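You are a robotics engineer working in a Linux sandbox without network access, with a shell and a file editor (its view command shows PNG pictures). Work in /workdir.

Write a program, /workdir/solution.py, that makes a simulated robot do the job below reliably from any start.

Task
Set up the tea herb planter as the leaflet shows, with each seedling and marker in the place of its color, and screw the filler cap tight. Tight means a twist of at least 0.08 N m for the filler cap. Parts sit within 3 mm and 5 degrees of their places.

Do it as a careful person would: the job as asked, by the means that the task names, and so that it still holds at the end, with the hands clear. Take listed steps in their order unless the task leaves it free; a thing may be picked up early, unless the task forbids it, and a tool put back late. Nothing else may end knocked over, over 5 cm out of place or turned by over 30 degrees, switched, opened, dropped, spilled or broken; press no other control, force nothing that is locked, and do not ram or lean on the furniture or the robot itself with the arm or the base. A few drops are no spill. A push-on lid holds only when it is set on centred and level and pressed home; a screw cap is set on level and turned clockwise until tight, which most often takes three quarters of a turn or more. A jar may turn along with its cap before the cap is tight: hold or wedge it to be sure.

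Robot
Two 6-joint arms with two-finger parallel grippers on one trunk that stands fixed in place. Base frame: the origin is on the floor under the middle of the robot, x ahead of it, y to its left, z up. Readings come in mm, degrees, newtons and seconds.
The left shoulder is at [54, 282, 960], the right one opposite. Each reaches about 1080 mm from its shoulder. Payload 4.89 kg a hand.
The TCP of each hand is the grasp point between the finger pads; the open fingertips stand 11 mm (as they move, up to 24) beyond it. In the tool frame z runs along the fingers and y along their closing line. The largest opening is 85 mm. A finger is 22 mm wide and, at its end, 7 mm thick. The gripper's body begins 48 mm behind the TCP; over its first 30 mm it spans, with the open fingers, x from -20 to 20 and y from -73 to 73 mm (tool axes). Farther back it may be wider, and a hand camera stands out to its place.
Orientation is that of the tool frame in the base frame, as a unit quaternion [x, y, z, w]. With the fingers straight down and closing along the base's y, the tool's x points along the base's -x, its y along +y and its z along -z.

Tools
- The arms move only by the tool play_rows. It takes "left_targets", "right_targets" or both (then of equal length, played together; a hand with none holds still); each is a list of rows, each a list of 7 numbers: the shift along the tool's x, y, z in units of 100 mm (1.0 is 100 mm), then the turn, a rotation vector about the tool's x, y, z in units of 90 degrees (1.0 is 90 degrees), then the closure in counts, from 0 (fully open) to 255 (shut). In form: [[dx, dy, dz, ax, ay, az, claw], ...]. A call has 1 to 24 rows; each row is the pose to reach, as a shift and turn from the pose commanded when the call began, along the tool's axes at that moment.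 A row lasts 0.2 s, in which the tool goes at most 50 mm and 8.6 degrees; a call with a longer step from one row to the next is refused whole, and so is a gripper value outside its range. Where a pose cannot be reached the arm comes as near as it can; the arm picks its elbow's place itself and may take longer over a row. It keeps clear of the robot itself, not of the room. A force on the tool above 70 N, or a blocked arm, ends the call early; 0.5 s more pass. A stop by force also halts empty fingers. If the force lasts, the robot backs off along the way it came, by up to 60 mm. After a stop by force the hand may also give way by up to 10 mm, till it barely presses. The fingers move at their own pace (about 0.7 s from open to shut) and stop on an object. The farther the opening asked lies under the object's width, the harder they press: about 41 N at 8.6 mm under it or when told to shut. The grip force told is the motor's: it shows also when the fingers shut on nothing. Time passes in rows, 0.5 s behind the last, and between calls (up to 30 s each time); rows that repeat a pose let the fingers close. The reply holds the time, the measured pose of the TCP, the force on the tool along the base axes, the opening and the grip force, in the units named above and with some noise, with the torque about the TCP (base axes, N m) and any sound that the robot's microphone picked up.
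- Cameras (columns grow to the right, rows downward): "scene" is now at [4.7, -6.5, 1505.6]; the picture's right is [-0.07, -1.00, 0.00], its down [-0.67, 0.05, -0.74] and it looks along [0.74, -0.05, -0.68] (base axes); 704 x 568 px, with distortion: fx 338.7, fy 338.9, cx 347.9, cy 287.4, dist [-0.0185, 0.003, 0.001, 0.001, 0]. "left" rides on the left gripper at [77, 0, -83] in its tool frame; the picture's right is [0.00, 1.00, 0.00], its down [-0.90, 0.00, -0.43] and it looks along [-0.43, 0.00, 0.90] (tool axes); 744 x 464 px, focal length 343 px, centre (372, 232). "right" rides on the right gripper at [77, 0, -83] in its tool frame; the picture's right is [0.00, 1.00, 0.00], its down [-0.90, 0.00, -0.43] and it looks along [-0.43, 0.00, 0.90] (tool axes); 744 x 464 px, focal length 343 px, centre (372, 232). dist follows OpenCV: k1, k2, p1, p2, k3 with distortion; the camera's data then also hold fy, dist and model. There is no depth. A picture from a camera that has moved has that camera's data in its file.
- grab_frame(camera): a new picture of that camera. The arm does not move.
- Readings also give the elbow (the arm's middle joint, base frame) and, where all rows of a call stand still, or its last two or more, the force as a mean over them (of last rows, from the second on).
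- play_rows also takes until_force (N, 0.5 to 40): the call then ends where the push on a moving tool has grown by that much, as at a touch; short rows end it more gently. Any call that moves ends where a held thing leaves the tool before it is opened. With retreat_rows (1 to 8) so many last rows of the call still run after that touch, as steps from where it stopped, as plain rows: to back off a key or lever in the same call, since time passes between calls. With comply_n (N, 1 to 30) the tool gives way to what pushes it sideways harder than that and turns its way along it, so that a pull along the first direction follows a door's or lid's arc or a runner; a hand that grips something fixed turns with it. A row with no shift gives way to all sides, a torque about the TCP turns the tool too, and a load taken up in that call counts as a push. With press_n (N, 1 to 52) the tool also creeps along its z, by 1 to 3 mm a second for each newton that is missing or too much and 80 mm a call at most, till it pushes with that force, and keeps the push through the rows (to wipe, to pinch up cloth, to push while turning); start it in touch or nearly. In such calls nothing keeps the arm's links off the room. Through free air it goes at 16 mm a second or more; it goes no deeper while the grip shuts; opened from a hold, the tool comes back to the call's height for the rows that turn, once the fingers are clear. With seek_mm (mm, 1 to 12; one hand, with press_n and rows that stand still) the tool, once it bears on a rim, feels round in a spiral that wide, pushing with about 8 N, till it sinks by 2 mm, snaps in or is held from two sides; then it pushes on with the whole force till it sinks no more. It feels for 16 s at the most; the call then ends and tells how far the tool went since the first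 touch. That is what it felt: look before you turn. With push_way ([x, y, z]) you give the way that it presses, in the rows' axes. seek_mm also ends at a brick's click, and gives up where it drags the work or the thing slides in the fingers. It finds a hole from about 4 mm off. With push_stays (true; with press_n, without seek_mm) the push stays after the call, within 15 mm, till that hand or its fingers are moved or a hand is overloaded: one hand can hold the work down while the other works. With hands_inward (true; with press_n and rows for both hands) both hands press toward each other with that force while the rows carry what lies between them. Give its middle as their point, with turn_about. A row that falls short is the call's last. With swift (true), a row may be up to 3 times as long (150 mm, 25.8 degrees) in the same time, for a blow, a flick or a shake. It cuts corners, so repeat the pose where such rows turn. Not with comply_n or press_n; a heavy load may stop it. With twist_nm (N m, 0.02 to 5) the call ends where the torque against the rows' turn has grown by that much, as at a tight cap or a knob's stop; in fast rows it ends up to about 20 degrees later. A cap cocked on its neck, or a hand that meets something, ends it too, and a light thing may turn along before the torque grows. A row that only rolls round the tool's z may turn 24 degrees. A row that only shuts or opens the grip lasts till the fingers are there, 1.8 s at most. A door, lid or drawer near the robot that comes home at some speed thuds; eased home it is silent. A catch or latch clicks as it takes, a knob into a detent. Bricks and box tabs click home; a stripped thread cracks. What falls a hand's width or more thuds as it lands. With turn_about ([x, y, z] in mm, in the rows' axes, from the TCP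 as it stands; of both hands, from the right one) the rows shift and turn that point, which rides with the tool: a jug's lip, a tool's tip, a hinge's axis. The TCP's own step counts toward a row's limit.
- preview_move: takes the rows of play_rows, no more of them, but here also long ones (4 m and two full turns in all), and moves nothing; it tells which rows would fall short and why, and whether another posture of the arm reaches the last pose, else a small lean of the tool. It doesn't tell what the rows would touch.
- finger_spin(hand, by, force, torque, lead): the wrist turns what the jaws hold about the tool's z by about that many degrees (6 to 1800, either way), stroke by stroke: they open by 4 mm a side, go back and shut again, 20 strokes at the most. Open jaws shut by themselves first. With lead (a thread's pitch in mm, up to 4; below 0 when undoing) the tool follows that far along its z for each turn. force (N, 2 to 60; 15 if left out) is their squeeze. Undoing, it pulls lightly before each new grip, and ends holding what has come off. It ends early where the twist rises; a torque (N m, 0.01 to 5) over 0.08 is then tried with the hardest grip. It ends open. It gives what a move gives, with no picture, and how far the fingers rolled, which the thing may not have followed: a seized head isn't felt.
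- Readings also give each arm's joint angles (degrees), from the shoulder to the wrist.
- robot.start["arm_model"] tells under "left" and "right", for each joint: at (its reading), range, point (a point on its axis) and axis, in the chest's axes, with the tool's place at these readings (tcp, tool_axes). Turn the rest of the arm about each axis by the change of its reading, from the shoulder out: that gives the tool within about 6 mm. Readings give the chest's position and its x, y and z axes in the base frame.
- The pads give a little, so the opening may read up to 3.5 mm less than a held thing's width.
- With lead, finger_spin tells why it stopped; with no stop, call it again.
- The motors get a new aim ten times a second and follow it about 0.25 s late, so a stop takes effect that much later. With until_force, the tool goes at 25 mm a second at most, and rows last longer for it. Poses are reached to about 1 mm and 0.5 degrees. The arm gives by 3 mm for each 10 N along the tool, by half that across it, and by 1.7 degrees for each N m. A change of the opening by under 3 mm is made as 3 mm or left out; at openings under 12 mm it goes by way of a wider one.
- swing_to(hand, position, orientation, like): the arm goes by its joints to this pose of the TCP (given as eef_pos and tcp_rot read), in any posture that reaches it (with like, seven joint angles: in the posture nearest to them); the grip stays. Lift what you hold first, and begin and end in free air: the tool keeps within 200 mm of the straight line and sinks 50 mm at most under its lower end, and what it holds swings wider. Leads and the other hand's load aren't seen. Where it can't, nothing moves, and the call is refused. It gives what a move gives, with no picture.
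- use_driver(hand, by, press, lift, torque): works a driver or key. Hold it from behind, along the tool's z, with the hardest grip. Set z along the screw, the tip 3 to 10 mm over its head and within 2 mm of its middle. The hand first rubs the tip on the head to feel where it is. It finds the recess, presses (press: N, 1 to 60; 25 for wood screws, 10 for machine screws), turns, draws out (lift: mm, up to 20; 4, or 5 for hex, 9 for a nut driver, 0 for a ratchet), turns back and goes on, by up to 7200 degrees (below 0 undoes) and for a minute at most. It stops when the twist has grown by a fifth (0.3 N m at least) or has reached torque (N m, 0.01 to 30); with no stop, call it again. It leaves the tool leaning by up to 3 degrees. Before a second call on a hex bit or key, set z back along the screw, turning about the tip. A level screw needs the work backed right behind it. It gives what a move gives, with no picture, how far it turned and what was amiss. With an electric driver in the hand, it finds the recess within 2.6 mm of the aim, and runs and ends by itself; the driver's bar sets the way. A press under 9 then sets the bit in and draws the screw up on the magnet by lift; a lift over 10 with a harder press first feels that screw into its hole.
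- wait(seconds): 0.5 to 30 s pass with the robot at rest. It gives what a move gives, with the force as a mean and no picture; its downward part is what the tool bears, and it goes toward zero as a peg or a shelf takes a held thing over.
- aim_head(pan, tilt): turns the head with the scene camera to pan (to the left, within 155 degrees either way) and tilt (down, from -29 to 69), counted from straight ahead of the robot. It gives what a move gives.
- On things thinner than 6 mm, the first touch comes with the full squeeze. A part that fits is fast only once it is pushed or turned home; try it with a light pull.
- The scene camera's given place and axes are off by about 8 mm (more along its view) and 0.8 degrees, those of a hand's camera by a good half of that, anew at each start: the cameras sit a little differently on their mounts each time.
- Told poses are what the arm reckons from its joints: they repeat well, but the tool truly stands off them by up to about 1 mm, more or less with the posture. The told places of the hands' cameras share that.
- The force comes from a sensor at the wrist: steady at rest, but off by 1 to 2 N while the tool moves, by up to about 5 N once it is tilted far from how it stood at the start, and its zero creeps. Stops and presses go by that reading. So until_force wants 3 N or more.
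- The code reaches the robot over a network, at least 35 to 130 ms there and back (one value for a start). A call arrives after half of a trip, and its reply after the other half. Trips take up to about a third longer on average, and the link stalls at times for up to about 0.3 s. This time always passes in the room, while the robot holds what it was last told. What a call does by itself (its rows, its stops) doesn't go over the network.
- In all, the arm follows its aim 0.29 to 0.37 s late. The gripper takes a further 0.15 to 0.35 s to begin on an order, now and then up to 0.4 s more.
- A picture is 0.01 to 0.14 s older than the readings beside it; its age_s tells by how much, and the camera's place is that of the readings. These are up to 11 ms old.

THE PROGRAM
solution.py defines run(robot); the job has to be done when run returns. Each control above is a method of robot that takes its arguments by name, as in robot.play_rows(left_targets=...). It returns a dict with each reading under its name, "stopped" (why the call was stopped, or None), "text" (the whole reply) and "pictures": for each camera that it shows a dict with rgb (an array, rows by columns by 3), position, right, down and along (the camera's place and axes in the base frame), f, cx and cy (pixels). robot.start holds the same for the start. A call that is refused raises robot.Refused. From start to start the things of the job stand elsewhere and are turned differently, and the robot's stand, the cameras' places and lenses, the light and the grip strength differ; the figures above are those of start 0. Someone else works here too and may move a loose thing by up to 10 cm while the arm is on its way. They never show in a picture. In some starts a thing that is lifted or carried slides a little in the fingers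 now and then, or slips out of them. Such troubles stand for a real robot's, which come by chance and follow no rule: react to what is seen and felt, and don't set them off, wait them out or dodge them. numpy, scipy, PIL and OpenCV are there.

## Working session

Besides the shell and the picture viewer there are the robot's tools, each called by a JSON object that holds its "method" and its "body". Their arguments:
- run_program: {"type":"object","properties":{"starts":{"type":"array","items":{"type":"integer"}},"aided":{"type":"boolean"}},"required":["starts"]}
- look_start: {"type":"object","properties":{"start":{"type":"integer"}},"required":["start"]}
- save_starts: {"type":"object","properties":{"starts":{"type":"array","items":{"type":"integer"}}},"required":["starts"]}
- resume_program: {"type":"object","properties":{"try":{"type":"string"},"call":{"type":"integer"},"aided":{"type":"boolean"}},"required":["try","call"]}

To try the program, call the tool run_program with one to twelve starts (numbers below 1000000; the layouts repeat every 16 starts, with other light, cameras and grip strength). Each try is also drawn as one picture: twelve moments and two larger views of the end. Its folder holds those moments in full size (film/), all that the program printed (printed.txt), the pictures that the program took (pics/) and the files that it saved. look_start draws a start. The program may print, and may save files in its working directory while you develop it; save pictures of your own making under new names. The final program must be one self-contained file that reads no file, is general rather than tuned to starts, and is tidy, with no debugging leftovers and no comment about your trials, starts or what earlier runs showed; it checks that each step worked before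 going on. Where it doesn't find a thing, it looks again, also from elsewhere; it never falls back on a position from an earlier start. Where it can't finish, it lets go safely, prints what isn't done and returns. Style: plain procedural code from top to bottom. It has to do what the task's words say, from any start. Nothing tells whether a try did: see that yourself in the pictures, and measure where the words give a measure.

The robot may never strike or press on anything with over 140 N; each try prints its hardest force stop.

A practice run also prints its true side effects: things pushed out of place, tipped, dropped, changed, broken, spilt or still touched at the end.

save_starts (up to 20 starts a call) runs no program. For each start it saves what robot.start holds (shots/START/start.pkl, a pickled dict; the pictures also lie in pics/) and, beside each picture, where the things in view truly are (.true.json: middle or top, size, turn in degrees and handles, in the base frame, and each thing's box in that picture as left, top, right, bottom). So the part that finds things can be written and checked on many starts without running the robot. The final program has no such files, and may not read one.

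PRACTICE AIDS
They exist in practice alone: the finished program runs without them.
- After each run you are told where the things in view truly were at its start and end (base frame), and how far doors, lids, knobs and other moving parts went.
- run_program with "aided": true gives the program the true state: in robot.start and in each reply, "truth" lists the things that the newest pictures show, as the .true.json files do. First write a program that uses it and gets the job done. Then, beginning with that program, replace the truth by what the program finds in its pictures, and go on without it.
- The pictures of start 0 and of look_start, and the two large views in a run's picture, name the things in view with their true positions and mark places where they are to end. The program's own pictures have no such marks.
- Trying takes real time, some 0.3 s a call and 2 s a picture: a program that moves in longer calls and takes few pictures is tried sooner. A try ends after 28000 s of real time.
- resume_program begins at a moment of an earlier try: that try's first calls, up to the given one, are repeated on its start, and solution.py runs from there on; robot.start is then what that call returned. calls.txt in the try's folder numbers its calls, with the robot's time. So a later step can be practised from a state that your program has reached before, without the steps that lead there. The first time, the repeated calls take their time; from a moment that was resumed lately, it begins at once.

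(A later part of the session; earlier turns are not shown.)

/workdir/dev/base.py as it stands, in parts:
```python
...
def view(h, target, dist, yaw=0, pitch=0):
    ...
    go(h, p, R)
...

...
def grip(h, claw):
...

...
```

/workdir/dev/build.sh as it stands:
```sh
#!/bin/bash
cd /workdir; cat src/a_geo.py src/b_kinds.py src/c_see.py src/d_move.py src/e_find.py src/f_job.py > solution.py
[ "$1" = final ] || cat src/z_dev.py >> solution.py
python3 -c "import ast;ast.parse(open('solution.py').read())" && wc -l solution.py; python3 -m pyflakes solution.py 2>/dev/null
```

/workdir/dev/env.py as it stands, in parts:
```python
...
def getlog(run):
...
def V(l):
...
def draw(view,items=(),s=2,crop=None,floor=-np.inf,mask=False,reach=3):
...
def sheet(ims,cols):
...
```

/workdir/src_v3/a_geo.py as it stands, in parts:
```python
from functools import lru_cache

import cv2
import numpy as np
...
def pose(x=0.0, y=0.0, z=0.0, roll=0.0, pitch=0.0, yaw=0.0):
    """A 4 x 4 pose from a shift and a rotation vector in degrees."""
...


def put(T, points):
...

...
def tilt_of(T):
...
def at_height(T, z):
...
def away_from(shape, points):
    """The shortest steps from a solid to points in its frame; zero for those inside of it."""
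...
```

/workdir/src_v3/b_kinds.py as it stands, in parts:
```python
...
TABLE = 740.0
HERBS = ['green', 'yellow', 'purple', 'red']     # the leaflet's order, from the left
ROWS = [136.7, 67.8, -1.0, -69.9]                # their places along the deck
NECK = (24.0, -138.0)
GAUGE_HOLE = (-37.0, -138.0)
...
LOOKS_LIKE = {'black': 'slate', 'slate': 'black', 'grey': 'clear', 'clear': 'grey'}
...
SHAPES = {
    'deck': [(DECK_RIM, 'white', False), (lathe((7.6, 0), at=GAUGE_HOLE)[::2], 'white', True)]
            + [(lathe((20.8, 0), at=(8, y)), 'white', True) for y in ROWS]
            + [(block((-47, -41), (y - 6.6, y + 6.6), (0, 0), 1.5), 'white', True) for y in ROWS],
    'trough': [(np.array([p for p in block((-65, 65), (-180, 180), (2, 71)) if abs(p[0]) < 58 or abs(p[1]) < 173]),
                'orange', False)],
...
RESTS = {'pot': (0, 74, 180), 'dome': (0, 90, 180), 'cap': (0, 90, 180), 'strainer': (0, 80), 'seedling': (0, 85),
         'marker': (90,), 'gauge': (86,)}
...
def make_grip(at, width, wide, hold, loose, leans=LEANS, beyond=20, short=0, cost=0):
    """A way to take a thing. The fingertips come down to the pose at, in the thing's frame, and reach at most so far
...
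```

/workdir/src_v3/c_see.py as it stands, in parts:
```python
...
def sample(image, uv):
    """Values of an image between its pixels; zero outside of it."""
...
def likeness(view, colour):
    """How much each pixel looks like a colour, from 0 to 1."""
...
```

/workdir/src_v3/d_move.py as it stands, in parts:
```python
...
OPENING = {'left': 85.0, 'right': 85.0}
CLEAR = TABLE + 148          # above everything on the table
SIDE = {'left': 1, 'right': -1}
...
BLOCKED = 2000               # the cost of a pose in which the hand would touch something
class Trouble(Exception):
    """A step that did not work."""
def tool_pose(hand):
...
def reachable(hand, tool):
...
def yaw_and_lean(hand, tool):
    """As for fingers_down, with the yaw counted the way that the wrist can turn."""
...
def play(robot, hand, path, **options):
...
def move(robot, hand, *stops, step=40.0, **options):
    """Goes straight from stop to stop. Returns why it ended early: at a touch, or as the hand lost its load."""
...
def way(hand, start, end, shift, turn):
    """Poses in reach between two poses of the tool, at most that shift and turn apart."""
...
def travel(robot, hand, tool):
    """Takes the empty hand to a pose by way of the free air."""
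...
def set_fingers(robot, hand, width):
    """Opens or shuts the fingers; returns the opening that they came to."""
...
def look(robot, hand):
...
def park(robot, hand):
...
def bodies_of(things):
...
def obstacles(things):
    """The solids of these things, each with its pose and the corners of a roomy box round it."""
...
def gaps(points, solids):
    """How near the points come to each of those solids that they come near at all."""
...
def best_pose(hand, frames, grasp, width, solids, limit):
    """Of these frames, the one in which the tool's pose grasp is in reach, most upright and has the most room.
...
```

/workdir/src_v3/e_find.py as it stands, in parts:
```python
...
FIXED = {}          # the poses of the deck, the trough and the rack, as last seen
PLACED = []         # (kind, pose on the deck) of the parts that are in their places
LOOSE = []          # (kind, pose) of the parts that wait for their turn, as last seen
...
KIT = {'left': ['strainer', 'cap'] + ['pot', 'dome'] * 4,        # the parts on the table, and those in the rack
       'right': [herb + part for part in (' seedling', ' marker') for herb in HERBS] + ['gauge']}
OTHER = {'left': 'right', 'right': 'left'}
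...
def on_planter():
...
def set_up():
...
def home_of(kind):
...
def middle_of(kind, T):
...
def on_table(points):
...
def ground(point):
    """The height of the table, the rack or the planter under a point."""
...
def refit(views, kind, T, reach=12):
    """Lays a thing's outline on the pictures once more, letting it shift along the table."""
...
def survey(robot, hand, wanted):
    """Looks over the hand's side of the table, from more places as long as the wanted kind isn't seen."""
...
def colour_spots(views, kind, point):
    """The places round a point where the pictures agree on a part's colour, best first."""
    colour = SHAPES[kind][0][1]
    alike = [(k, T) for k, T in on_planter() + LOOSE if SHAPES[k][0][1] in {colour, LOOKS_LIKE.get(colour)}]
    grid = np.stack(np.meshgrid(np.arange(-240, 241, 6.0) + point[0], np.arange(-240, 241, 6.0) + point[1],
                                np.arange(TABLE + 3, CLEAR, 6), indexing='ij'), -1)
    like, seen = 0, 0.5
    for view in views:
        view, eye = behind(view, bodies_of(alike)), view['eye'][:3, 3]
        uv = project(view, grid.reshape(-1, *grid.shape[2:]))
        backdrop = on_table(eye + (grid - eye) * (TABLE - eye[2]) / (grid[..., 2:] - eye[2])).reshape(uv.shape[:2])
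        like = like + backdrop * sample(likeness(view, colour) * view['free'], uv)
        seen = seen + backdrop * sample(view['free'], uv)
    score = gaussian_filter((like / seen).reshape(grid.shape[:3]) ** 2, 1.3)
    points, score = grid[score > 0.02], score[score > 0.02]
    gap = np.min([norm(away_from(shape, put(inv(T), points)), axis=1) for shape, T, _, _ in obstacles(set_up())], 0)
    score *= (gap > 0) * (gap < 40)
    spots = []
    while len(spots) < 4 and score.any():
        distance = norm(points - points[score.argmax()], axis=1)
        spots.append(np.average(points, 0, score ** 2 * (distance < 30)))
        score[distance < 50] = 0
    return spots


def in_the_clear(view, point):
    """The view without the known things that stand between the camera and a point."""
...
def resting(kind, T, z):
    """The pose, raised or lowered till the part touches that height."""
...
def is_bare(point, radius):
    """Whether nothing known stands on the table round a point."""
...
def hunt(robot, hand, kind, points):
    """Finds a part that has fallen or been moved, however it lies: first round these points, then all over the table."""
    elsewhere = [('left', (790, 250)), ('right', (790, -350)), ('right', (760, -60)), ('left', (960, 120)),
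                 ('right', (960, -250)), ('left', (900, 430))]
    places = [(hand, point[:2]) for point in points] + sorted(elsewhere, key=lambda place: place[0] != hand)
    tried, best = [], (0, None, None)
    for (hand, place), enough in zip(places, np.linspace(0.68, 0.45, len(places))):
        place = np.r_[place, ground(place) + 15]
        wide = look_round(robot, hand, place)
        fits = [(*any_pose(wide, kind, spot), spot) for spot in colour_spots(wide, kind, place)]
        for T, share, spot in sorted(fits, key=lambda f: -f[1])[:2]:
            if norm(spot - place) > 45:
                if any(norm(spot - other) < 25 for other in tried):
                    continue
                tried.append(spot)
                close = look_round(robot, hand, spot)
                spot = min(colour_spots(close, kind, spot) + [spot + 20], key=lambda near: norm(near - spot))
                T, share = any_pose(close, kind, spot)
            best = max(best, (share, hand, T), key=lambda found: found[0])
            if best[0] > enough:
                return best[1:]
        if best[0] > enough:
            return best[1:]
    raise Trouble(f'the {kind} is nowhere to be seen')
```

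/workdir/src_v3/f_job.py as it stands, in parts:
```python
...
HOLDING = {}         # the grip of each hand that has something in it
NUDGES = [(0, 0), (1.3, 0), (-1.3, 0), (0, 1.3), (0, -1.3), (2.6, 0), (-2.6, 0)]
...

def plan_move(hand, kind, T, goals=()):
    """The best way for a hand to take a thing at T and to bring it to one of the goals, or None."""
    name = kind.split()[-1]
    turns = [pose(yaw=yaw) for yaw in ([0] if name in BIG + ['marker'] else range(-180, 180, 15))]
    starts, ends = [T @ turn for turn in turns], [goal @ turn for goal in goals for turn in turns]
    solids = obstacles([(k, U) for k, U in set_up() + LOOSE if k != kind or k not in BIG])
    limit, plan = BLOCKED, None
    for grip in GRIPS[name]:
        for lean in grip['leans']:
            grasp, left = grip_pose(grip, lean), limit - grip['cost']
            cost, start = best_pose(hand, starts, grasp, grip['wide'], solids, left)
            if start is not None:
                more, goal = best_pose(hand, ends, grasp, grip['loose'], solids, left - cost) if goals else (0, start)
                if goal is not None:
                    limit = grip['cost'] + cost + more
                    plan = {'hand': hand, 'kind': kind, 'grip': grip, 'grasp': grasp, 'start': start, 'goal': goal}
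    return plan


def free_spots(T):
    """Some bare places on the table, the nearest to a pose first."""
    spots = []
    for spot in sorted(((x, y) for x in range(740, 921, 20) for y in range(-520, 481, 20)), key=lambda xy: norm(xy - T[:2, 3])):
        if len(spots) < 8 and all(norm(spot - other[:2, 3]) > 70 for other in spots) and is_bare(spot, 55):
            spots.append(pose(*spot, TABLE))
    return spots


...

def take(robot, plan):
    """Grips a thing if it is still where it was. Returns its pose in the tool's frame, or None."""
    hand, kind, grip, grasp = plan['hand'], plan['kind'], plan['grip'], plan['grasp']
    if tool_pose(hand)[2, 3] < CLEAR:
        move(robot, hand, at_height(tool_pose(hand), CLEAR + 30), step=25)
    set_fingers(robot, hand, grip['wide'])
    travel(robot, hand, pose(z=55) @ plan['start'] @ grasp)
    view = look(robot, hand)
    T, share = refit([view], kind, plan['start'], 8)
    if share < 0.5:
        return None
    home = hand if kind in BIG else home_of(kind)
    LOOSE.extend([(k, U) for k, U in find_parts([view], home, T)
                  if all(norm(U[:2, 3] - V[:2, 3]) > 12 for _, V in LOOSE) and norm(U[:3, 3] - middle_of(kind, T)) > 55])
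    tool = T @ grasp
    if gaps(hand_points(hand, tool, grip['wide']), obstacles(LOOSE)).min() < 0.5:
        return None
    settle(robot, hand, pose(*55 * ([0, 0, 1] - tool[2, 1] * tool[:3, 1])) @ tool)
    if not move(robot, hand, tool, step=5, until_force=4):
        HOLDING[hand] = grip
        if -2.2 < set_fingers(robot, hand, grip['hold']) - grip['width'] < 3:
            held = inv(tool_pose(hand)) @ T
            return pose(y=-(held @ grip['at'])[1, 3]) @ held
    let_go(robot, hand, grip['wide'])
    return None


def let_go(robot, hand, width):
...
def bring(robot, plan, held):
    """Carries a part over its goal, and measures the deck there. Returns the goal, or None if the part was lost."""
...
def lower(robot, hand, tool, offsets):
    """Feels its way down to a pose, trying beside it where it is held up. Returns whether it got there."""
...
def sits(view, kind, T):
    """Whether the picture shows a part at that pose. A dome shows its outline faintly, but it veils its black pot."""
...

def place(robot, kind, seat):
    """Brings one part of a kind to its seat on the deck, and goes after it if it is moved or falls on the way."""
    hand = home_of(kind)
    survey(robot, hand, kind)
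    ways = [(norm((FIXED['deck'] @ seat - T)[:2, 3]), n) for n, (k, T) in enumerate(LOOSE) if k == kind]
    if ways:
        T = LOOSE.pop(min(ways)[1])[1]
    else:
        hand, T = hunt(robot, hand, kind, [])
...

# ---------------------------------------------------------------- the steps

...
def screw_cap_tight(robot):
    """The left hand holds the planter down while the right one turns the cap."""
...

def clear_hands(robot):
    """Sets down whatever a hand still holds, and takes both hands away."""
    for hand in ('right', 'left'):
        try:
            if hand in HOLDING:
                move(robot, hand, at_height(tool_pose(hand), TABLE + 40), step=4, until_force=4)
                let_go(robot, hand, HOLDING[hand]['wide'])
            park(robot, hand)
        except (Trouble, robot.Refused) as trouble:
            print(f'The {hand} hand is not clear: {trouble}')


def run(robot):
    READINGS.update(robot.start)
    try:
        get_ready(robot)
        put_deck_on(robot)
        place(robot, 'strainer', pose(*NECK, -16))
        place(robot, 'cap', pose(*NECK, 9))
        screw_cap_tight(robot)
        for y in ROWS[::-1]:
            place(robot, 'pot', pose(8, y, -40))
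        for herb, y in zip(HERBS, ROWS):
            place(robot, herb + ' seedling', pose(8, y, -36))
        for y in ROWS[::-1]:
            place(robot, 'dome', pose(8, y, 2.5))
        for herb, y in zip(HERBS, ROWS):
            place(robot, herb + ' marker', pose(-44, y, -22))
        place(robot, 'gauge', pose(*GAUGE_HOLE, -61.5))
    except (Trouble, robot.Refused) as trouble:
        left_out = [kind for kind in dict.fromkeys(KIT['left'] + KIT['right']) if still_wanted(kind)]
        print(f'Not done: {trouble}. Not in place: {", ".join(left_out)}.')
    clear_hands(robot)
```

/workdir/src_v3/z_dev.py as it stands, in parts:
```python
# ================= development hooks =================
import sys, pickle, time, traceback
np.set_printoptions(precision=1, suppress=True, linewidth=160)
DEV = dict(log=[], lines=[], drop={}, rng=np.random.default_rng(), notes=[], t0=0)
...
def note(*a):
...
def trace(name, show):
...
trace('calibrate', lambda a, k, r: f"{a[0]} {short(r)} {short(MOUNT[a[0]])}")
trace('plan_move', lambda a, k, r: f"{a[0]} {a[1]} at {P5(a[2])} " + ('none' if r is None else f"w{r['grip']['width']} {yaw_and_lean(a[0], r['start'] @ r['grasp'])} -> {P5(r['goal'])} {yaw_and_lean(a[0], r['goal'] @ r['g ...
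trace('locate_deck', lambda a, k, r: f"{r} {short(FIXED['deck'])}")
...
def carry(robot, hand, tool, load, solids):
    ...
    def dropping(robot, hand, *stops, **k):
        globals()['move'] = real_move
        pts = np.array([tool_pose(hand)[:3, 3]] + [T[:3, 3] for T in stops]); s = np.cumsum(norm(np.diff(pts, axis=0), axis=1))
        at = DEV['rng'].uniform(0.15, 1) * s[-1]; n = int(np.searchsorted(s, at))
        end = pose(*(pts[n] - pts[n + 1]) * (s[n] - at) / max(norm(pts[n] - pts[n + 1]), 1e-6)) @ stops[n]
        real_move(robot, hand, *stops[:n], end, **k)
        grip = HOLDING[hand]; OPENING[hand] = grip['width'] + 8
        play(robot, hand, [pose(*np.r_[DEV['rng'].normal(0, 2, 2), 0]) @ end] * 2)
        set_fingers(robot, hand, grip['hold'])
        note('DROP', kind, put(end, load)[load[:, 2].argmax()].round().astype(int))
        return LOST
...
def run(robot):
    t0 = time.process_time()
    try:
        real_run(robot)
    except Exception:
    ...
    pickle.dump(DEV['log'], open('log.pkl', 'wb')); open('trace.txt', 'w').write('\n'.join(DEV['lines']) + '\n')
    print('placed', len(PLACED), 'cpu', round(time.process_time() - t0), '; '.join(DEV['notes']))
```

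View /workdir/v/a.png

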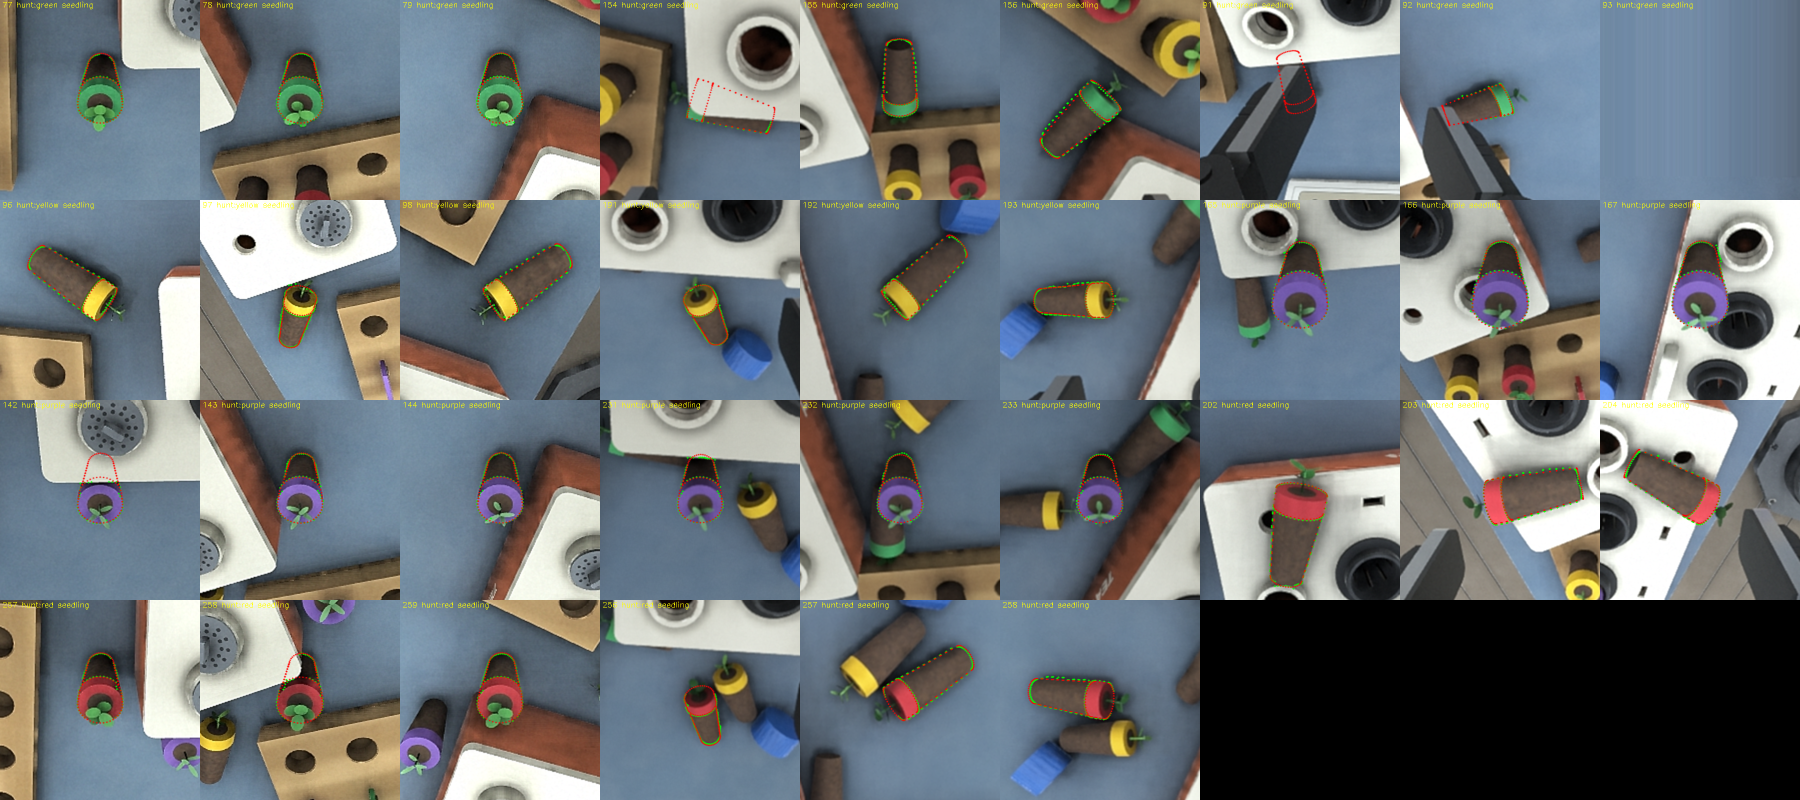

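```bash
cd /workdir; cat dev/t25.py | head -30; awk '$1>3535 && $1<3700' runs/033_start24/trace.txt | cut -c1-200 | grep -v "look .* hunt" | head -40; python3 - <<'E'
exec(open('/workdir/dev/env.py').read())
L=getlog('033_start24'); print([(k,U[:3,3].round()) for k,U in L[134]['loose'] if 'yellow' in k])
ims=[]
for n in (443,444,445,446):
    l=L[n]; v=V(l); print(n,l['tag'],[(t['name'],t['centre'],t['yaw'],t['tilt']) for t in l['truth'] if 'marker' in t['name']])
    ims.append(draw(v,[],1))
sheet(ims,2)
E
```

```text
# regression of take/sits shares and surveys on logs
exec(open('/workdir/dev/env.py').read())
out={}
for r in sum([sorted(glob.glob('runs/'+a+'*')) for a in sys.argv[1:]],[]):
    L=getlog(r)
    for l in L:
        tag,_,kind=l['tag'].partition(':')
        if tag=='take' or tag=='place':
            T=l['plan']['start'] if tag=='take' else l['goal']; U,s=refit([V(l)],kind,T,8 if tag=='take' else 6)
            out.setdefault((tag,kind.split()[-1]),[]).append((round(s,2),round(norm((U-T)[:3,3]),1),r[5:],l['n']))
for k,a in sorted(out.items()): a.sort(); print(k,len(a),'median',a[len(a)//2][0],'maxmove',max(x[1] for x in a),a[:2])
3540.9 colour_spots ([ 769.4 -236.5  849.6] [ 733.4 -138.3  846.2] [ 731.6 -170.1  883.5] [ 701.1 -275.6  751.9])
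3540.9 any_pose red marker point [ 836.6 -270.7  784. ] -> [ 840 -240  750   25 -159] 0.05
3540.9 NOTE found red marker [ 770 -238  821    0    0]
3540.9 plan_move right red marker at [ 770 -238  821    0    0] w42 [0.9 0. ] -> [ 728 -142  798    0   96] [5.6 0. ]
3546.3 set_fingers right 54 -> 54.0 gf 0.0
3550.6 look 443 right take:red marker w 54.0 gf 0.0
3550.6 refit take red marker share 0.97 moved [0. 0. 0.]
3557.8 play right ['until_force'] z 870.7 of 871.2 F [0.4, -0.2, -1.1] 
3559.6 set_fingers right 39 -> 42.1 gf 18.1
3559.6 take red marker [   0.2   -0.1   50.1    0.4 -180.    -0.2]
3562.6 look 444 right bring:red marker w 42.1 gf 18.2
3562.6 fit deck share 0.98 moved [ 0.3  0.  -0.3  0.   0.  -0.2]
3562.6 locate_deck True [765.6 -68.1 819.7   0.    0.    5.5]
3572.8 play right ['until_force'] z 867.9 of 863.5 F [-0.5, -0.1, -0.4] stopped in row 22 (right hand): the force on the tool change
3580.3 play right ['until_force'] z 897.2 of 863.5 F [0.6, -0.5, -1.8] stopped in row 8 (right hand): the force on the tool changed
3587.7 play right ['until_force'] z 870.7 of 863.5 F [0.0, -0.7, -1.2] stopped in row 22 (right hand): the force on the tool change
3598.2 play right ['until_force'] z 868.5 of 863.3 F [0.0, -0.8, -0.8] stopped in row 22 (right hand): the force on the tool change
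3605.4 play right ['until_force'] z 899.5 of 863.3 F [0.1, -0.6, -1.5] stopped in row 6 (right hand): the force on the tool changed
3614.4 play right ['until_force'] z 877.3 of 863.6 F [0.2, -0.2, -1.0] stopped in row 18 (right hand): the force on the tool change
3624.7 play right ['until_force'] z 871.1 of 863.3 F [0.0, -0.6, -1.1] stopped in row 21 (right hand): the force on the tool change
3624.7 NOTE stuck
3627.7 look 445 right bring:red marker w 42.1 gf 18.6
3637.4 play right ['until_force'] z 870.7 of 870.8 F [0.4, 0.0, -1.4] 
3639.0 set_fingers right 49 -> 49.3 gf 0.1
3655.3 colour_spots ([ 745.  -154.4  844.4] [ 769.2 -237.4  850.3] [ 704.  -168.3  752. ] [ 829.1 -253.7  760.6])
3655.3 any_pose red marker point [ 745.  -154.4  844.4] -> [ 758 -142  829   40 -128] 0.24
3655.3 any_pose red marker point [ 769.2 -237.4  850.3] -> [ 767 -237  821    3  -10] 0.59
3655.3 any_pose red marker point [ 704.  -168.3  752. ] -> [ 721 -136  742   90 -100] 0.00
3655.3 any_pose red marker point [ 829.1 -253.7  760.6] -> [ 843 -273  741   53  117] 0.15
3684.4 colour_spots ([ 743.2 -155.4  842.7] [ 770.1 -236.2  846.5] [ 836.1 -287.7  750.9] [ 762.7 -311.7  786.4])
3684.4 any_pose red marker point [ 743.2 -155.4  842.7] -> [ 739 -156  857  150    4] 0.32
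[('yellow marker', array([ 895., -400.,  745.])), ('yellow seedling', array([ 735., -319.,  745.]))]
443 take:red marker [('mint marker', [709.0, 63.0, 820.0], -84.0, 0)]
444 bring:red marker [('mint marker', [709.0, 63.0, 820.0], -84.0, 0)]
445 bring:red marker [('mint marker', [710.0, 63.0, 820.0], -84.0, 0)]
446 hunt:red marker [('mint marker', [710.0, 63.0, 820.0], -84.0, 0)]
```

View /workdir/v/a.png

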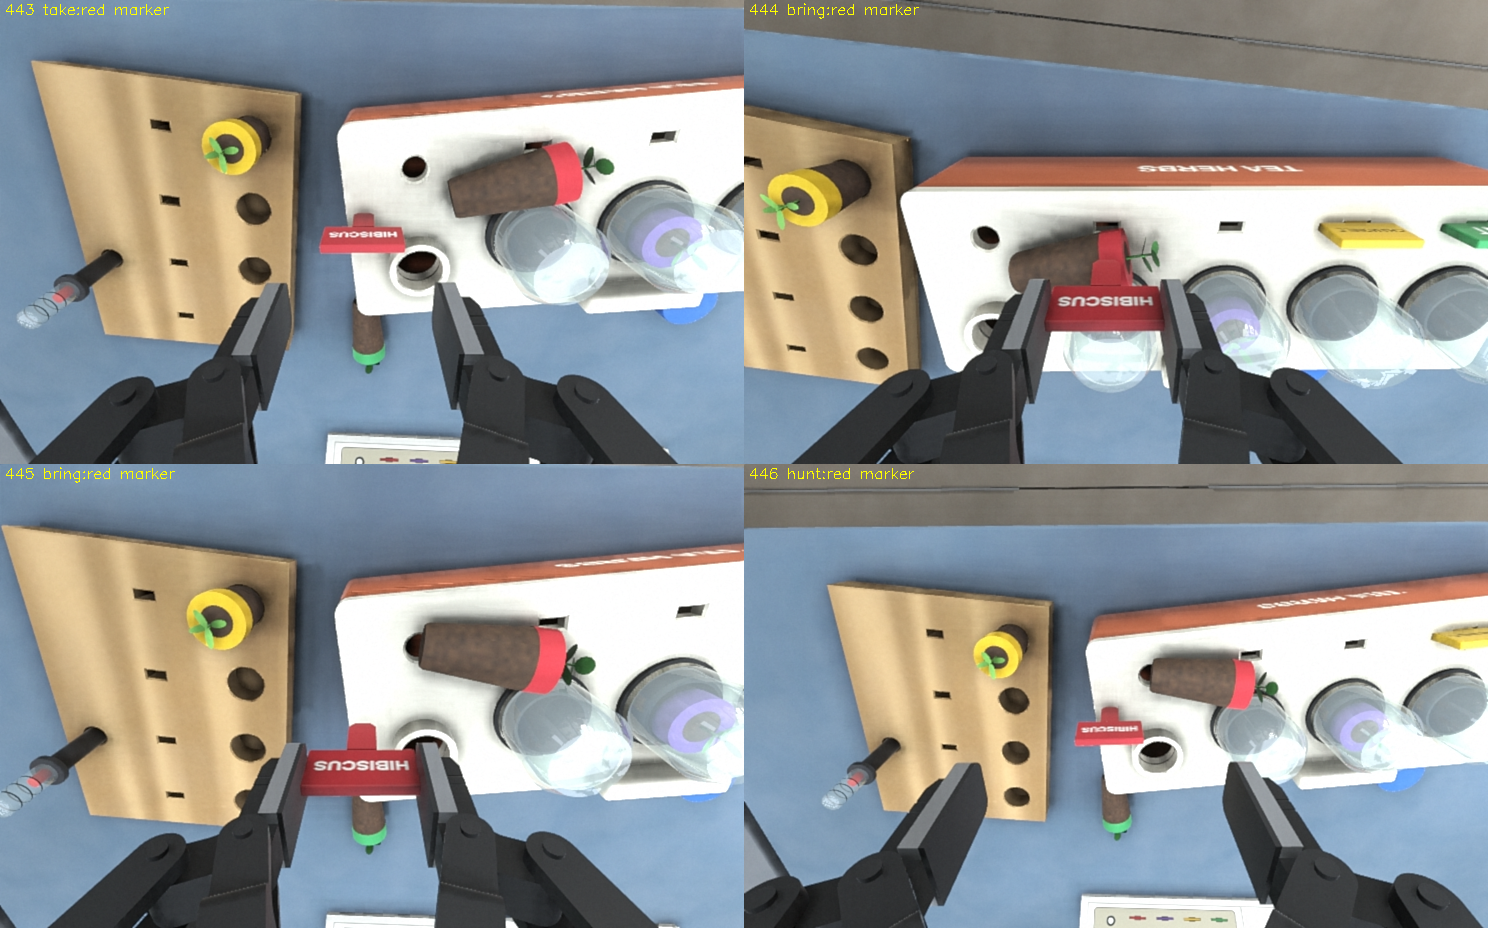

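```bash
cd /workdir; cat dev/x9.py; python3 - <<'E'
p='src/f_job.py'; s=open(p).read()
old=s[s.index("def free_spots(T):"):s.index("def take(robot, plan):")]
new='''def plan_for_either(hand, kind, T, goals=None):
    return plan_move(hand, kind, T, goals) or plan_move(OTHER[hand], kind, T, goals)


def free_spots(T):
    """Some bare places on the table, first those near a pose and in easy reach."""
    spots = []
    places = [(x, y) for x in range(740, 921, 20) for y in range(-520, 481, 20)]
    for spot in sorted(places, key=lambda xy: norm(xy - T[:2, 3]) + xy[0]):
        if len(spots) < 10 and all(norm(spot - other[:2, 3]) > 70 for other in spots) and is_bare(spot, 55):
            spots.append(pose(*spot, TABLE))
    return spots


def next_move(hand, kind, T, seat):
    """A part goes to its seat if it can. If not, it is stood or laid where it can be taken on from. None if no grip
    will do."""
    name = kind.split()[-1]
    stands, upright = 0 in RESTS[name], tilt_of(T) < 15
    sides = [pose(), pose(yaw=180)] if name == 'marker' else [pose()]
    seats = [FIXED['deck'] @ seat @ side for side in sides]
    plan = plan_for_either(hand, kind, T, seats[:1] if upright else seats) if upright or not stands else None
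    if plan is not None:
        return dict(plan, to_seat=True)
    if plan_for_either(hand, kind, T) is None:
        return None
    spots = [spot for spot in free_spots(T) if not stands or plan_for_either(hand, kind, spot, seats)]
    plan = plan_for_either(hand, kind, T, spots) if stands else None
    for spot in spots:
        if plan is None:
            lying = [resting(kind, spot @ pose(yaw=yaw) @ pose(pitch=RESTS[name][stands]) @ side @ pose(z=-25), TABLE)
                     for yaw in range(30, 360, 60) for side in sides]
            lying = [U for U in lying if plan_for_either(hand, kind, U, [spot] if stands else seats)]
            plan = plan_for_either(hand, kind, T, lying)
    return plan and dict(plan, to_seat=False)


def pushes(kind, T):
    """The shifts that leave a part clear of the other things, first those that take it into the open and near."""
    body = np.vstack(bodies_of([(kind, T)]))
    walls = [wall for wall in obstacles(set_up() + LOOSE) if wall[3][2] > body[:, 2].min() + 22]
    choices = []
    for shift in (put(pose(yaw=yaw), [length, 0, 0]) for yaw in range(0, 360, 15) for length in (35, 70)):
        end = body.mean(0) + shift
        if min(gaps(body + k * shift, walls).min() for k in (0.4, 0.7, 1)) > 0 and on_table(end + [-50, 0, 0]):
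            room = min(norm(away_from(shape, put(inv(U), end))) for shape, U, _, _ in walls)
            choices.append((min(room, 70) - max(end[0] - 860, 0) / 2, shift))
    return [shift for _, shift in sorted(choices, key=lambda choice: -choice[0])]


def plan_push(kind, T):
    """A hand, the pose of its shut fingers beside a part, and the shift with which they push it into the open."""
    body = np.vstack(bodies_of([(kind, T)]))
    middle = body.mean(0)
    for shift in pushes(kind, T):
        along = shift / norm(shift)
        beside = abs(np.cross(body - middle, along)[:, 2]) < 14
        behind_it = (((middle - body[beside]) @ along).max() + 17) * along
        shift = shift + 6 * along
        frames = [pose(*(middle - behind_it)[:2], body[:, 2].min(), yaw=yaw) for yaw in range(-180, 180, 15)]
        swept = [(k, pose(*-part * shift) @ U) for k, U in set_up() + LOOSE for part in (0, 0.25, 0.5, 0.75, 1)]
        solids = obstacles(swept + [(kind, T)])
        for hand in (home_of(kind), OTHER[home_of(kind)]):
            for grasp in (grip_pose(PUSH, lean) for lean in PUSH['leans']):
                frame = best_pose(hand, frames, grasp, 0, solids, BLOCKED)[1]
                if frame is not None and reachable(hand, pose(*shift) @ frame @ grasp):
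                    return hand, frame @ grasp, shift
    raise Trouble(f'there is no way to take the {kind} where it is')


def push_aside(robot, kind, T):
    """Pushes a part that no grip can take into the open. Returns where it should be then."""
    hand, tool, shift = plan_push(kind, T)
    park(robot, OTHER[hand])
    set_fingers(robot, hand, 0)
    travel(robot, hand, pose(z=55) @ tool)
    if not move(robot, hand, tool, step=5, until_force=4):
        move(robot, hand, pose(*shift) @ tool, step=4, until_force=4)
        move(robot, hand, pose(*-8 * shift / norm(shift)) @ tool_pose(hand))
    move(robot, hand, at_height(tool_pose(hand), CLEAR + 30), step=15)
    return pose(*shift) @ T


'''
s=s.replace(old,new)
s=s.replace("def plan_move(hand, kind, T, goals=()):\n    \"\"\"The best way for a hand to take a thing at T and to bring it to one of the goals, or None.\"\"\"",
 "def plan_move(hand, kind, T, goals=None):\n    \"\"\"The best way for a hand to take a thing at T and to bring it to one of the goals, if it has any. Or None.\"\"\"")
s=s.replace("for goal in goals for turn in turns]","for goal in goals or [] for turn in turns]")
s=s.replace("more, goal = best_pose(hand, ends, grasp, grip['loose'], solids, left - cost) if goals else (0, start)",
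 "more, goal = (0, start) if goals is None else best_pose(hand, ends, grasp, grip['loose'], solids, left - cost)")
s=s.replace("""    T, share = refit([view], kind, plan['start'], 8)
""","""    T, share = refit([in_the_clear(view, middle_of(kind, plan['start']))], kind, plan['start'], 8)
""")
s=s.replace("norm(U[:3, 3] - middle_of(kind, T)) > 55])","norm(U[:2, 3] - middle_of(kind, T)[:2]) > 45])")
old=s[s.index("def place(robot, kind, seat):"):s.index("# ---------------------------------------------------------------- the steps")]
new='''def make_move(robot, plan):
    """Takes a part and sets it down as planned. Returns where it should be now, and whether it is seen in its seat."""
    hand = plan['hand']
    park(robot, OTHER[hand])
    held = take(robot, plan)
    if held is None:
        return plan['start'], False
    goal = bring(robot, plan, held)
    down = goal is not None and lower(robot, hand, goal @ inv(held), NUDGES if plan['to_seat'] else NUDGES[:1])
    if goal is not None and plan['to_seat'] and not down:
        if bring(robot, dict(plan, goal=plan['start'], to_seat=False), held) is not None:
            lower(robot, hand, plan['start'] @ inv(held), NUDGES)
    T = tool_pose(hand) @ held
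    let_go(robot, hand, plan['grip']['loose'])
    return T, down and plan['to_seat'] and sits(look(robot, hand), plan['kind'], goal)


def place(robot, kind, seat):
    """Brings one part of a kind to its seat on the deck, and goes after it if it is moved or falls on the way."""
    hand = home_of(kind)
    survey(robot, hand, kind)
    ways = [(norm((FIXED['deck'] @ seat - T)[:2, 3]), n) for n, (k, T) in enumerate(LOOSE) if k == kind]
    if ways:
        T = LOOSE.pop(min(ways)[1])[1]
    else:
        hand, T = hunt(robot, hand, kind, [])
    for _ in range(10):
        if norm((FIXED['deck'] @ seat - T)[:3, 3]) < 2.6 and tilt_of(T) < 6:
            break
        plan = next_move(hand, kind, T, seat)
        left_at, seated = (push_aside(robot, kind, T), False) if plan is None else make_move(robot, plan)
        if seated:
            break
        hand, T = hunt(robot, hand, kind, [middle_of(kind, left_at), middle_of(kind, T)])
    else:
        raise Trouble(f'the {kind} does not get into its place')
    PLACED.append((kind, seat))


def place_all(robot, parts):
    """Places the parts of one step. One that can't be got at has another turn when the others are out of the way."""
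    for_later = []
    for kind, seat in parts:
        try:
            place(robot, kind, seat)
        except Trouble:
            clear_hands(robot)
            for_later.append((kind, seat))
    for kind, seat in for_later:
        place(robot, kind, seat)


'''
s=s.replace(old,new)
ch=s[s.index("def clear_hands(robot):"):s.index("def run(robot):")]
s=s.replace(ch,'').replace("def place_all(robot, parts):",ch+"def place_all(robot, parts):")
old=s[s.index("        place(robot, 'strainer', pose"):s.index("    except (Trouble, robot.Refused) as trouble:\n        left_out")]
new='''        place_all(robot, [('strainer', pose(*NECK, -16))])
        place_all(robot, [('cap', pose(*NECK, 9))])
        screw_cap_tight(robot)
        place_all(robot, [('pot', pose(8, y, -40)) for y in ROWS[::-1]])
        place_all(robot, [(herb + ' seedling', pose(8, y, -36)) for herb, y in zip(HERBS, ROWS)])
        place_all(robot, [('dome', pose(8, y, 2.5)) for y in ROWS[::-1]])
        place_all(robot, [(herb + ' marker', pose(-44, y, -22)) for herb, y in zip(HERBS, ROWS)]
                  + [('gauge', pose(*GAUGE_HOLE, -61.5))])
'''
s=s.replace(old,new)
open(p,'w').write(s)
p='src/b_kinds.py'; s=open(p).read()
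s+="PUSH = make_grip(pose(z=2), 0, 0, 0, 0, leans=(0, 10, 20, -20, 30))\n"
open(p,'w').write(s)
p='src/e_find.py'; s=open(p).read()
s=s.replace("""    colour = SHAPES[kind][0][1]
    alike = [(k, T) for k, T in on_planter() + LOOSE if SHAPES[k][0][1] in {colour, LOOKS_LIKE.get(colour)}]
""","""    colours = {colour for _, colour, _ in SHAPES[kind]} - {None, 'soil'}
    alike = [(k, T) for k, T in on_planter() + LOOSE if {SHAPES[k][0][1], LOOKS_LIKE.get(SHAPES[k][0][1])} & colours]
""")
s=s.replace("sample(likeness(view, colour) * view['free'], uv)\n        seen = seen + backdrop","sample(np.max([likeness(view, c) for c in colours], 0) * view['free'], uv)\n        seen = seen + backdrop")
s=s.replace("np.linspace(0.68, 0.45, len(places))","np.linspace(0.62, 0.45, len(places))")
s=s.replace("""            if best[0] > enough:
                return best[1:]
        if best[0] > enough:""","""            if best[0] > enough:
                break
        if best[0] > enough:""")
open(p,'w').write(s)
E
cat > dev/t27.py <<'E'
exec(open('/workdir/dev/env.py').read())
def P5(T): return np.r_[T[:3, 3], tilt_of(T), np.degrees(np.arctan2(T[1, 2], T[0, 2]))].round().astype(int)
SEAT={'cap':pose(*NECK,9),'gauge':pose(*GAUGE_HOLE,-61.5),'strainer':pose(*NECK,-16),'pot':pose(8,ROWS[0],-40),'dome':pose(8,ROWS[0],2.5)}
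for h,y in zip(HERBS,ROWS): SEAT[h+' marker']=pose(-44,y,-22); SEAT[h+' seedling']=pose(8,y,-36)
def chain(kind,T):
    t0=time.time(); o=[str(P5(T))]; ok=False
    for _ in range(5):
        plan=next_move(home_of(kind),kind,T,SEAT[kind])
        if plan is None:
            try: hand,tool,shift=plan_push(kind,T)
            except Trouble: o.append('NOWAY'); break
            T=pose(*shift)@T; T=resting(kind,T,ground(middle_of(kind,T))); o.append(f'push {hand[0]} {shift[:2].round()}')
        else:
            o.append(f"{plan['hand'][0]}{yaw_and_lean(plan['hand'],plan['start']@plan['grasp']).round()}>{P5(plan['goal'])}{yaw_and_lean(plan['hand'],plan['goal']@plan['grasp']).round()}"); T=plan['goal']
            if plan['to_seat']: ok=True; break
    return ok,f"{kind} {' '.join(o)} {time.time()-t0:.0f}s"
def case(run,clock,kind,p):
    L=getlog(run); l=[l for l in L if l['read']['clock']<=clock+1][-1]; V(l)
    if kind!='pot' and kind!='dome': LOOSE[:]=[x for x in LOOSE if x[0]!=kind]
    print(*chain(kind,pose(*p[:3],yaw=p[4])@pose(pitch=p[3])),flush=True)
if __name__=='__main__' and len(sys.argv)==1:
    case('033_start17',5139,'green marker',[760,-338,766,90,-47])
    case('033_start22',4026,'yellow marker',[919,-228,742.5,90,-66])
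    case('033_start22',1580,'green seedling',[850,-229,751,85,-111])
    case('033_start24',426,'cap',[874,50,767,180,12])
    case('033_start24',4554,'gauge',[816,-391,770,86,160])
    case('033_start22',763,'cap',[883,-236,763,90,-30])
    case('033_start17',344,'cap',[990,121,740,0,0])
    case('033_start17',760,'yellow seedling',[698,-339,751,85,56])
    case('033_start24',1450,'red seedling',[778,-199,830,85,171])
E
timeout 550 python3 dev/t27.py
```

```text
def run(robot):
    READINGS.update(robot.start); OPENING['left'] = 44.5
    base = tool_pose('left'); rng = np.random.default_rng(1)
    for dz, n in ((2.5, 80), (0, 80), (-1, 60)):
        for k in range(n):
            play(robot, 'left', [pose(z=5) @ base] * 2)
            goal = pose(*rng.normal(0, 0.4, 2), dz) @ base
            play(robot, 'left', [goal] * 3)
            set_fingers(robot, 'left', 57)
            play(robot, 'left', [pose(z=1) @ base] * 3)
            w = set_fingers(robot, 'left', 44.5)
            if w < 46.5:
                print('lost at', dz, k); return
        print('ok', dz, n)
False green marker [ 760 -338  766   90  -47] NOWAY 2s
True yellow marker [ 919 -228  742   90  -66] r[114.   0.]>[740 115 742  90  90][-90.  -0.] l[ 90. -15.]>[701 -38 798   0 151][-0. 75.] 4s
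False green seedling [ 850 -229  751   85 -111] NOWAY 12s
True cap [874  50 767 180  12] push l [11. 40.] l[-108.   30.]>[740 385 763  90 -90][ 90. -60.] l[90. 30.]>[740 380 740   0   0][ 45. -60.] l[ 0. 20.]>[ 802 -203  829    0   89][-24.  20.] 24s
True gauge [ 816 -391  770   86  160] push r [-54. -54.] r[-20.  18.]>[ 744 -209  758    0  138][-129.  -68.] 1s
True cap [ 883 -236  763   90  -30] r[-30.   0.]>[ 900 -135  763   90  -90][-90.   0.] r[90. 46.]>[ 900 -140  740    0    0][-75. -45.] r[15.  0.]>[ 777 -226  829    0  118][-5.  0.] 11s
False cap [990 121 740   0   0] NOWAY 4s
True yellow seedling [ 698 -339  751   85   56] r[56.  5.]>[740 175 751  85  90][89.  5.] l[-90.  10.]>[740 200 740   0   0][ 60. -75.] r[ 0. 10.]>[774  12 784   0 161][ 1. 10.] 12s
True red seedling [ 778 -199  830   85  171] r[-9. 17.]>[740 180 740   0   0][165. -68.] r[-0. 10.]>[ 780 -137  784    0  -75][ 6. 10.] 5s
```

```bash
cd /workdir; cat > dev/t28.py <<'E'
import sys; sys.argv.append('x')
exec(open('/workdir/dev/t27.py').read())
def top(run,clock,kind,p):
    L=getlog(run); l=[l for l in L if l['read']['clock']<=clock+1][-1]; V(l)
    LOOSE[:]=[x for x in LOOSE if x[0]!=kind]
    T=pose(*p[:3],yaw=p[4])@pose(pitch=p[3])
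    im=np.full((600,600,3),255,np.uint8); f=lambda P:np.c_[300-(P[:,1]-p[1])*1.5,300-(P[:,0]-p[0])*1.5].astype(np.int32)
    for b in bodies_of(set_up()[1:]+LOOSE): cv2.polylines(im,[cv2.convexHull(f(b))],True,(0,0,0))
    for b in bodies_of([(kind,T)]): cv2.polylines(im,[cv2.convexHull(f(b))],True,(255,0,0))
    m=np.vstack(bodies_of([(kind,T)])).mean(0)
    for s in pushes(kind,T): cv2.polylines(im,[f(np.array([m,m+s]))],False,(0,160,0))
    return im
sheet([top('033_start17',5139,'green marker',[760,-338,766,90,-47]),top('033_start22',1580,'green seedling',[850,-229,751,85,-111]),top('033_start17',344,'cap',[990,121,740,0,0])],3)
E
python3 dev/t28.py
```

```text
(no output)
```

View /workdir/v/a.png

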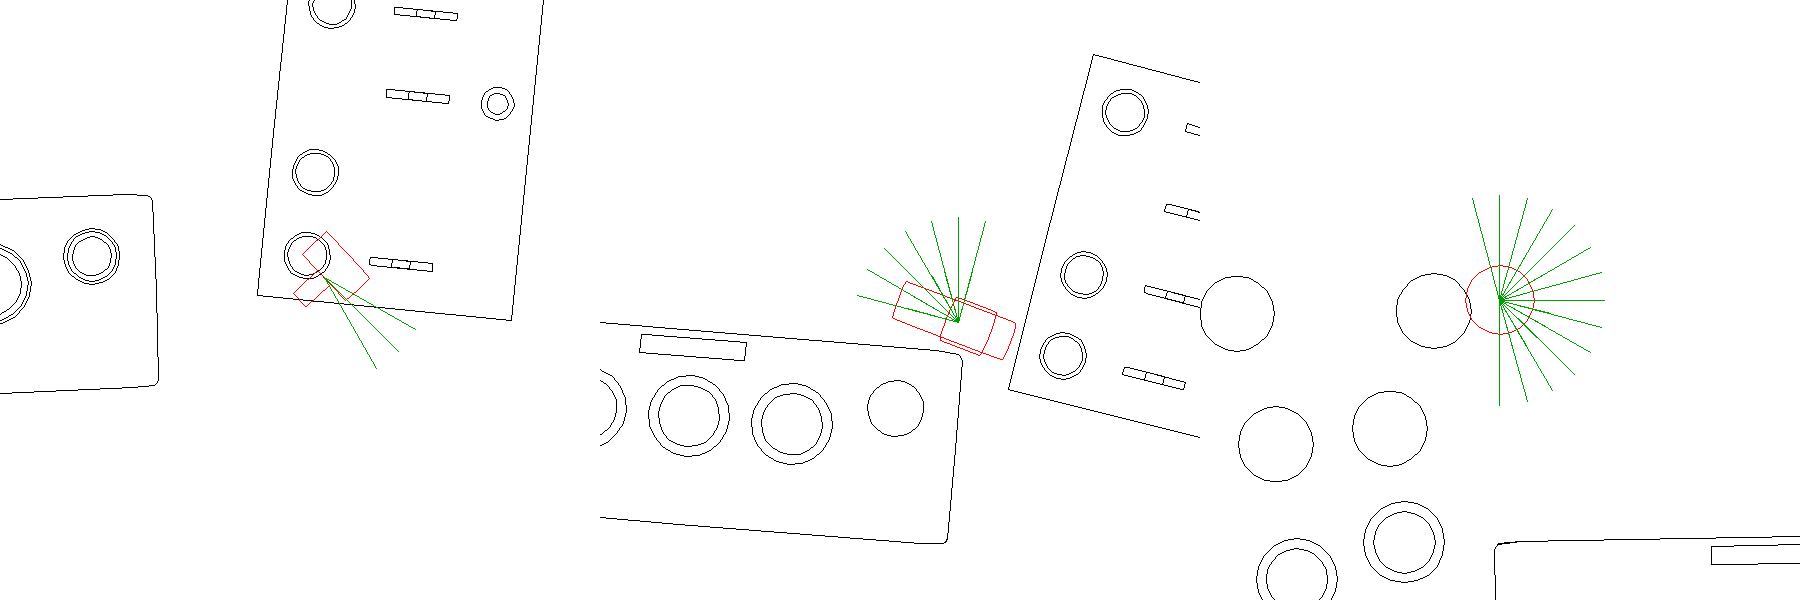

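```bash
cd /workdir; python3 - <<'E'
p='src/f_job.py'; s=open(p).read()
old=s[s.index("def plan_push(kind, T):"):s.index("def push_aside(")]
new='''def plan_push(kind, T):
    """A hand, the pose of its shut fingers beside a part, and the shift with which they push it into the open."""
    body = np.vstack(bodies_of([(kind, T)]))
    middle = body.mean(0)
    for shift, gap in product(pushes(kind, T), (17, 32)):
        along = shift / norm(shift)
        in_line = body[abs(np.cross(body - middle, along)[:, 2]) < 14]
        start = middle - (((middle - in_line) @ along).max() + gap) * along
        shift = shift + (gap - 11) * along
        frames = [pose(*start[:2], body[:, 2].min(), yaw=yaw) for yaw in range(-180, 180, 15)]
        swept = [(k, pose(*-part * shift) @ U) for k, U in set_up() + LOOSE for part in (0, 0.25, 0.5, 0.75, 1)]
        solids = obstacles(swept + [(kind, T)])
        for hand, lean in product(SIDE, PUSH['leans']):
            grasp = grip_pose(PUSH, lean)
            frame = best_pose(hand, frames, grasp, 0, solids, BLOCKED)[1]
            if frame is not None and reachable(hand, pose(*shift) @ frame @ grasp):
                return hand, frame @ grasp, shift
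    raise Trouble(f'there is no way to take the {kind} where it is')


'''
s=s.replace(old,new); open(p,'w').write(s)
p='src/a_geo.py'; s=open(p).read()
s=s.replace("from functools import lru_cache\n","from functools import lru_cache\nfrom itertools import product\n"); open(p,'w').write(s)
p='src/b_kinds.py'; s=open(p).read()
s=s.replace("leans=(0, 10, 20, -20, 30))\n","leans=(0, 10, 20, -20, 30, 45))\n"); open(p,'w').write(s)
p='src/z_dev.py'; s=open(p).read()
old=s[s.index("        grip = HOLDING[hand]; OPENING"):s.index("        set_fingers(robot, hand, grip['hold'])")]
new='''        grip = HOLDING[hand]; OPENING[hand] = grip['width'] + 8
        v = pts[n + 1] - pts[n]; v = v / max(norm(v), 1e-6) * min(DEV['rng'].uniform(2, 16), (s[-1] - at) / 3); v[2] = max(v[2], 0)
        play(robot, hand, [pose(*k * v + np.r_[DEV['rng'].normal(0, 1, 2), 0]) @ end for k in (1, 2, 3)])
'''
s=s.replace(old,new)
s=s.replace("trace('plan_move', lambda a, k, r: f\"{a[0]} {a[1]} at {P5(a[2])} \" + ('none' if r is None else f\"w{r['grip']['width']} {yaw_and_lean(a[0], r['start'] @ r['grasp'])} -> {P5(r['goal'])} {yaw_and_lean(a[0], r['goal'] @ r['grasp'])}\"))",
"trace('next_move', lambda a, k, r: f\"{a[1]} at {P5(a[2])} \" + ('none' if r is None else f\"{r['hand']} w{r['grip']['width']} {yaw_and_lean(r['hand'], r['start'] @ r['grasp'])} -> {P5(r['goal'])} {yaw_and_lean(r['hand'], r['goal'] @ r['grasp'])}\"))\ntrace('plan_push', lambda a, k, r: note('push', r[0], yaw_and_lean(r[0], r[1]).round(), r[2][:2].round()))")
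s=s.replace("print('placed', len(PLACED), 'cpu', round(time.process_time() - t0), '; '.join(DEV['notes']))","print('placed', len(PLACED), 'cpu', round(time.process_time() - t0), re.sub(r'\\s+', ' ', '; '.join(DEV['notes'])).replace('[ ', '['))").replace("import sys, pickle","import re, sys, pickle")
open(p,'w').write(s)
open('dev/x7.py','w').write('''
DEV['drop'] = dict(strainer=1, cap=1, seedling=4, marker=4, gauge=1)
def place_all(robot, parts):
    later = []
    for k, (kind, seat) in enumerate(parts + parts):
        if k >= len(parts) and k - len(parts) not in later: continue
        try:
            place(robot, kind, seat)
        except Trouble as t:
            note('TROUBLE', t); clear_hands(robot); DEV['dropped'] = None
            if k < len(parts) and 'nowhere' not in str(t): later.append(k)
            else:
                KIT[home_of(kind)].remove(kind)
                if kind == 'cap': DEV['nocap'] = 1
real_screw = screw_cap_tight
def screw_cap_tight(robot):
    if not DEV.get('nocap'): real_screw(robot)
''')
E
timeout 500 python3 dev/t27.py | cut -c1-250; dev/exp.sh dev/x7.py
```

```text
False green marker [ 760 -338  766   90  -47] NOWAY 4s
True yellow marker [ 919 -228  742   90  -66] r[114.   0.]>[740 115 742  90  90][-90.  -0.] l[ 90. -15.]>[701 -38 798   0 151][-0. 75.] 4s
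False green seedling [ 850 -229  751   85 -111] NOWAY 29s
True cap [874  50 767 180  12] push l [11. 40.] l[-108.   30.]>[740 385 763  90 -90][ 90. -60.] l[90. 30.]>[740 380 740   0   0][ 45. -60.] l[ 0. 20.]>[ 802 -203  829    0   89][-24.  20.] 25s
True gauge [ 816 -391  770   86  160] push r [-54. -54.] r[-20.  18.]>[ 744 -209  758    0  138][-129.  -68.] 1s
True cap [ 883 -236  763   90  -30] r[-30.   0.]>[ 900 -135  763   90  -90][-90.   0.] r[90. 46.]>[ 900 -140  740    0    0][-75. -45.] r[15.  0.]>[ 777 -226  829    0  118][-5.  0.] 11s
False cap [990 121 740   0   0] NOWAY 11s
True yellow seedling [ 698 -339  751   85   56] r[56.  5.]>[740 175 751  85  90][89.  5.] l[-90.  10.]>[740 200 740   0   0][ 60. -75.] r[ 0. 10.]>[774  12 784   0 161][ 1. 10.] 12s
True red seedling [ 778 -199  830   85  171] r[-9. 17.]>[740 180 740   0   0][165. -68.] r[-0. 10.]>[ 780 -137  784    0  -75][ 6. 10.] 5s
```

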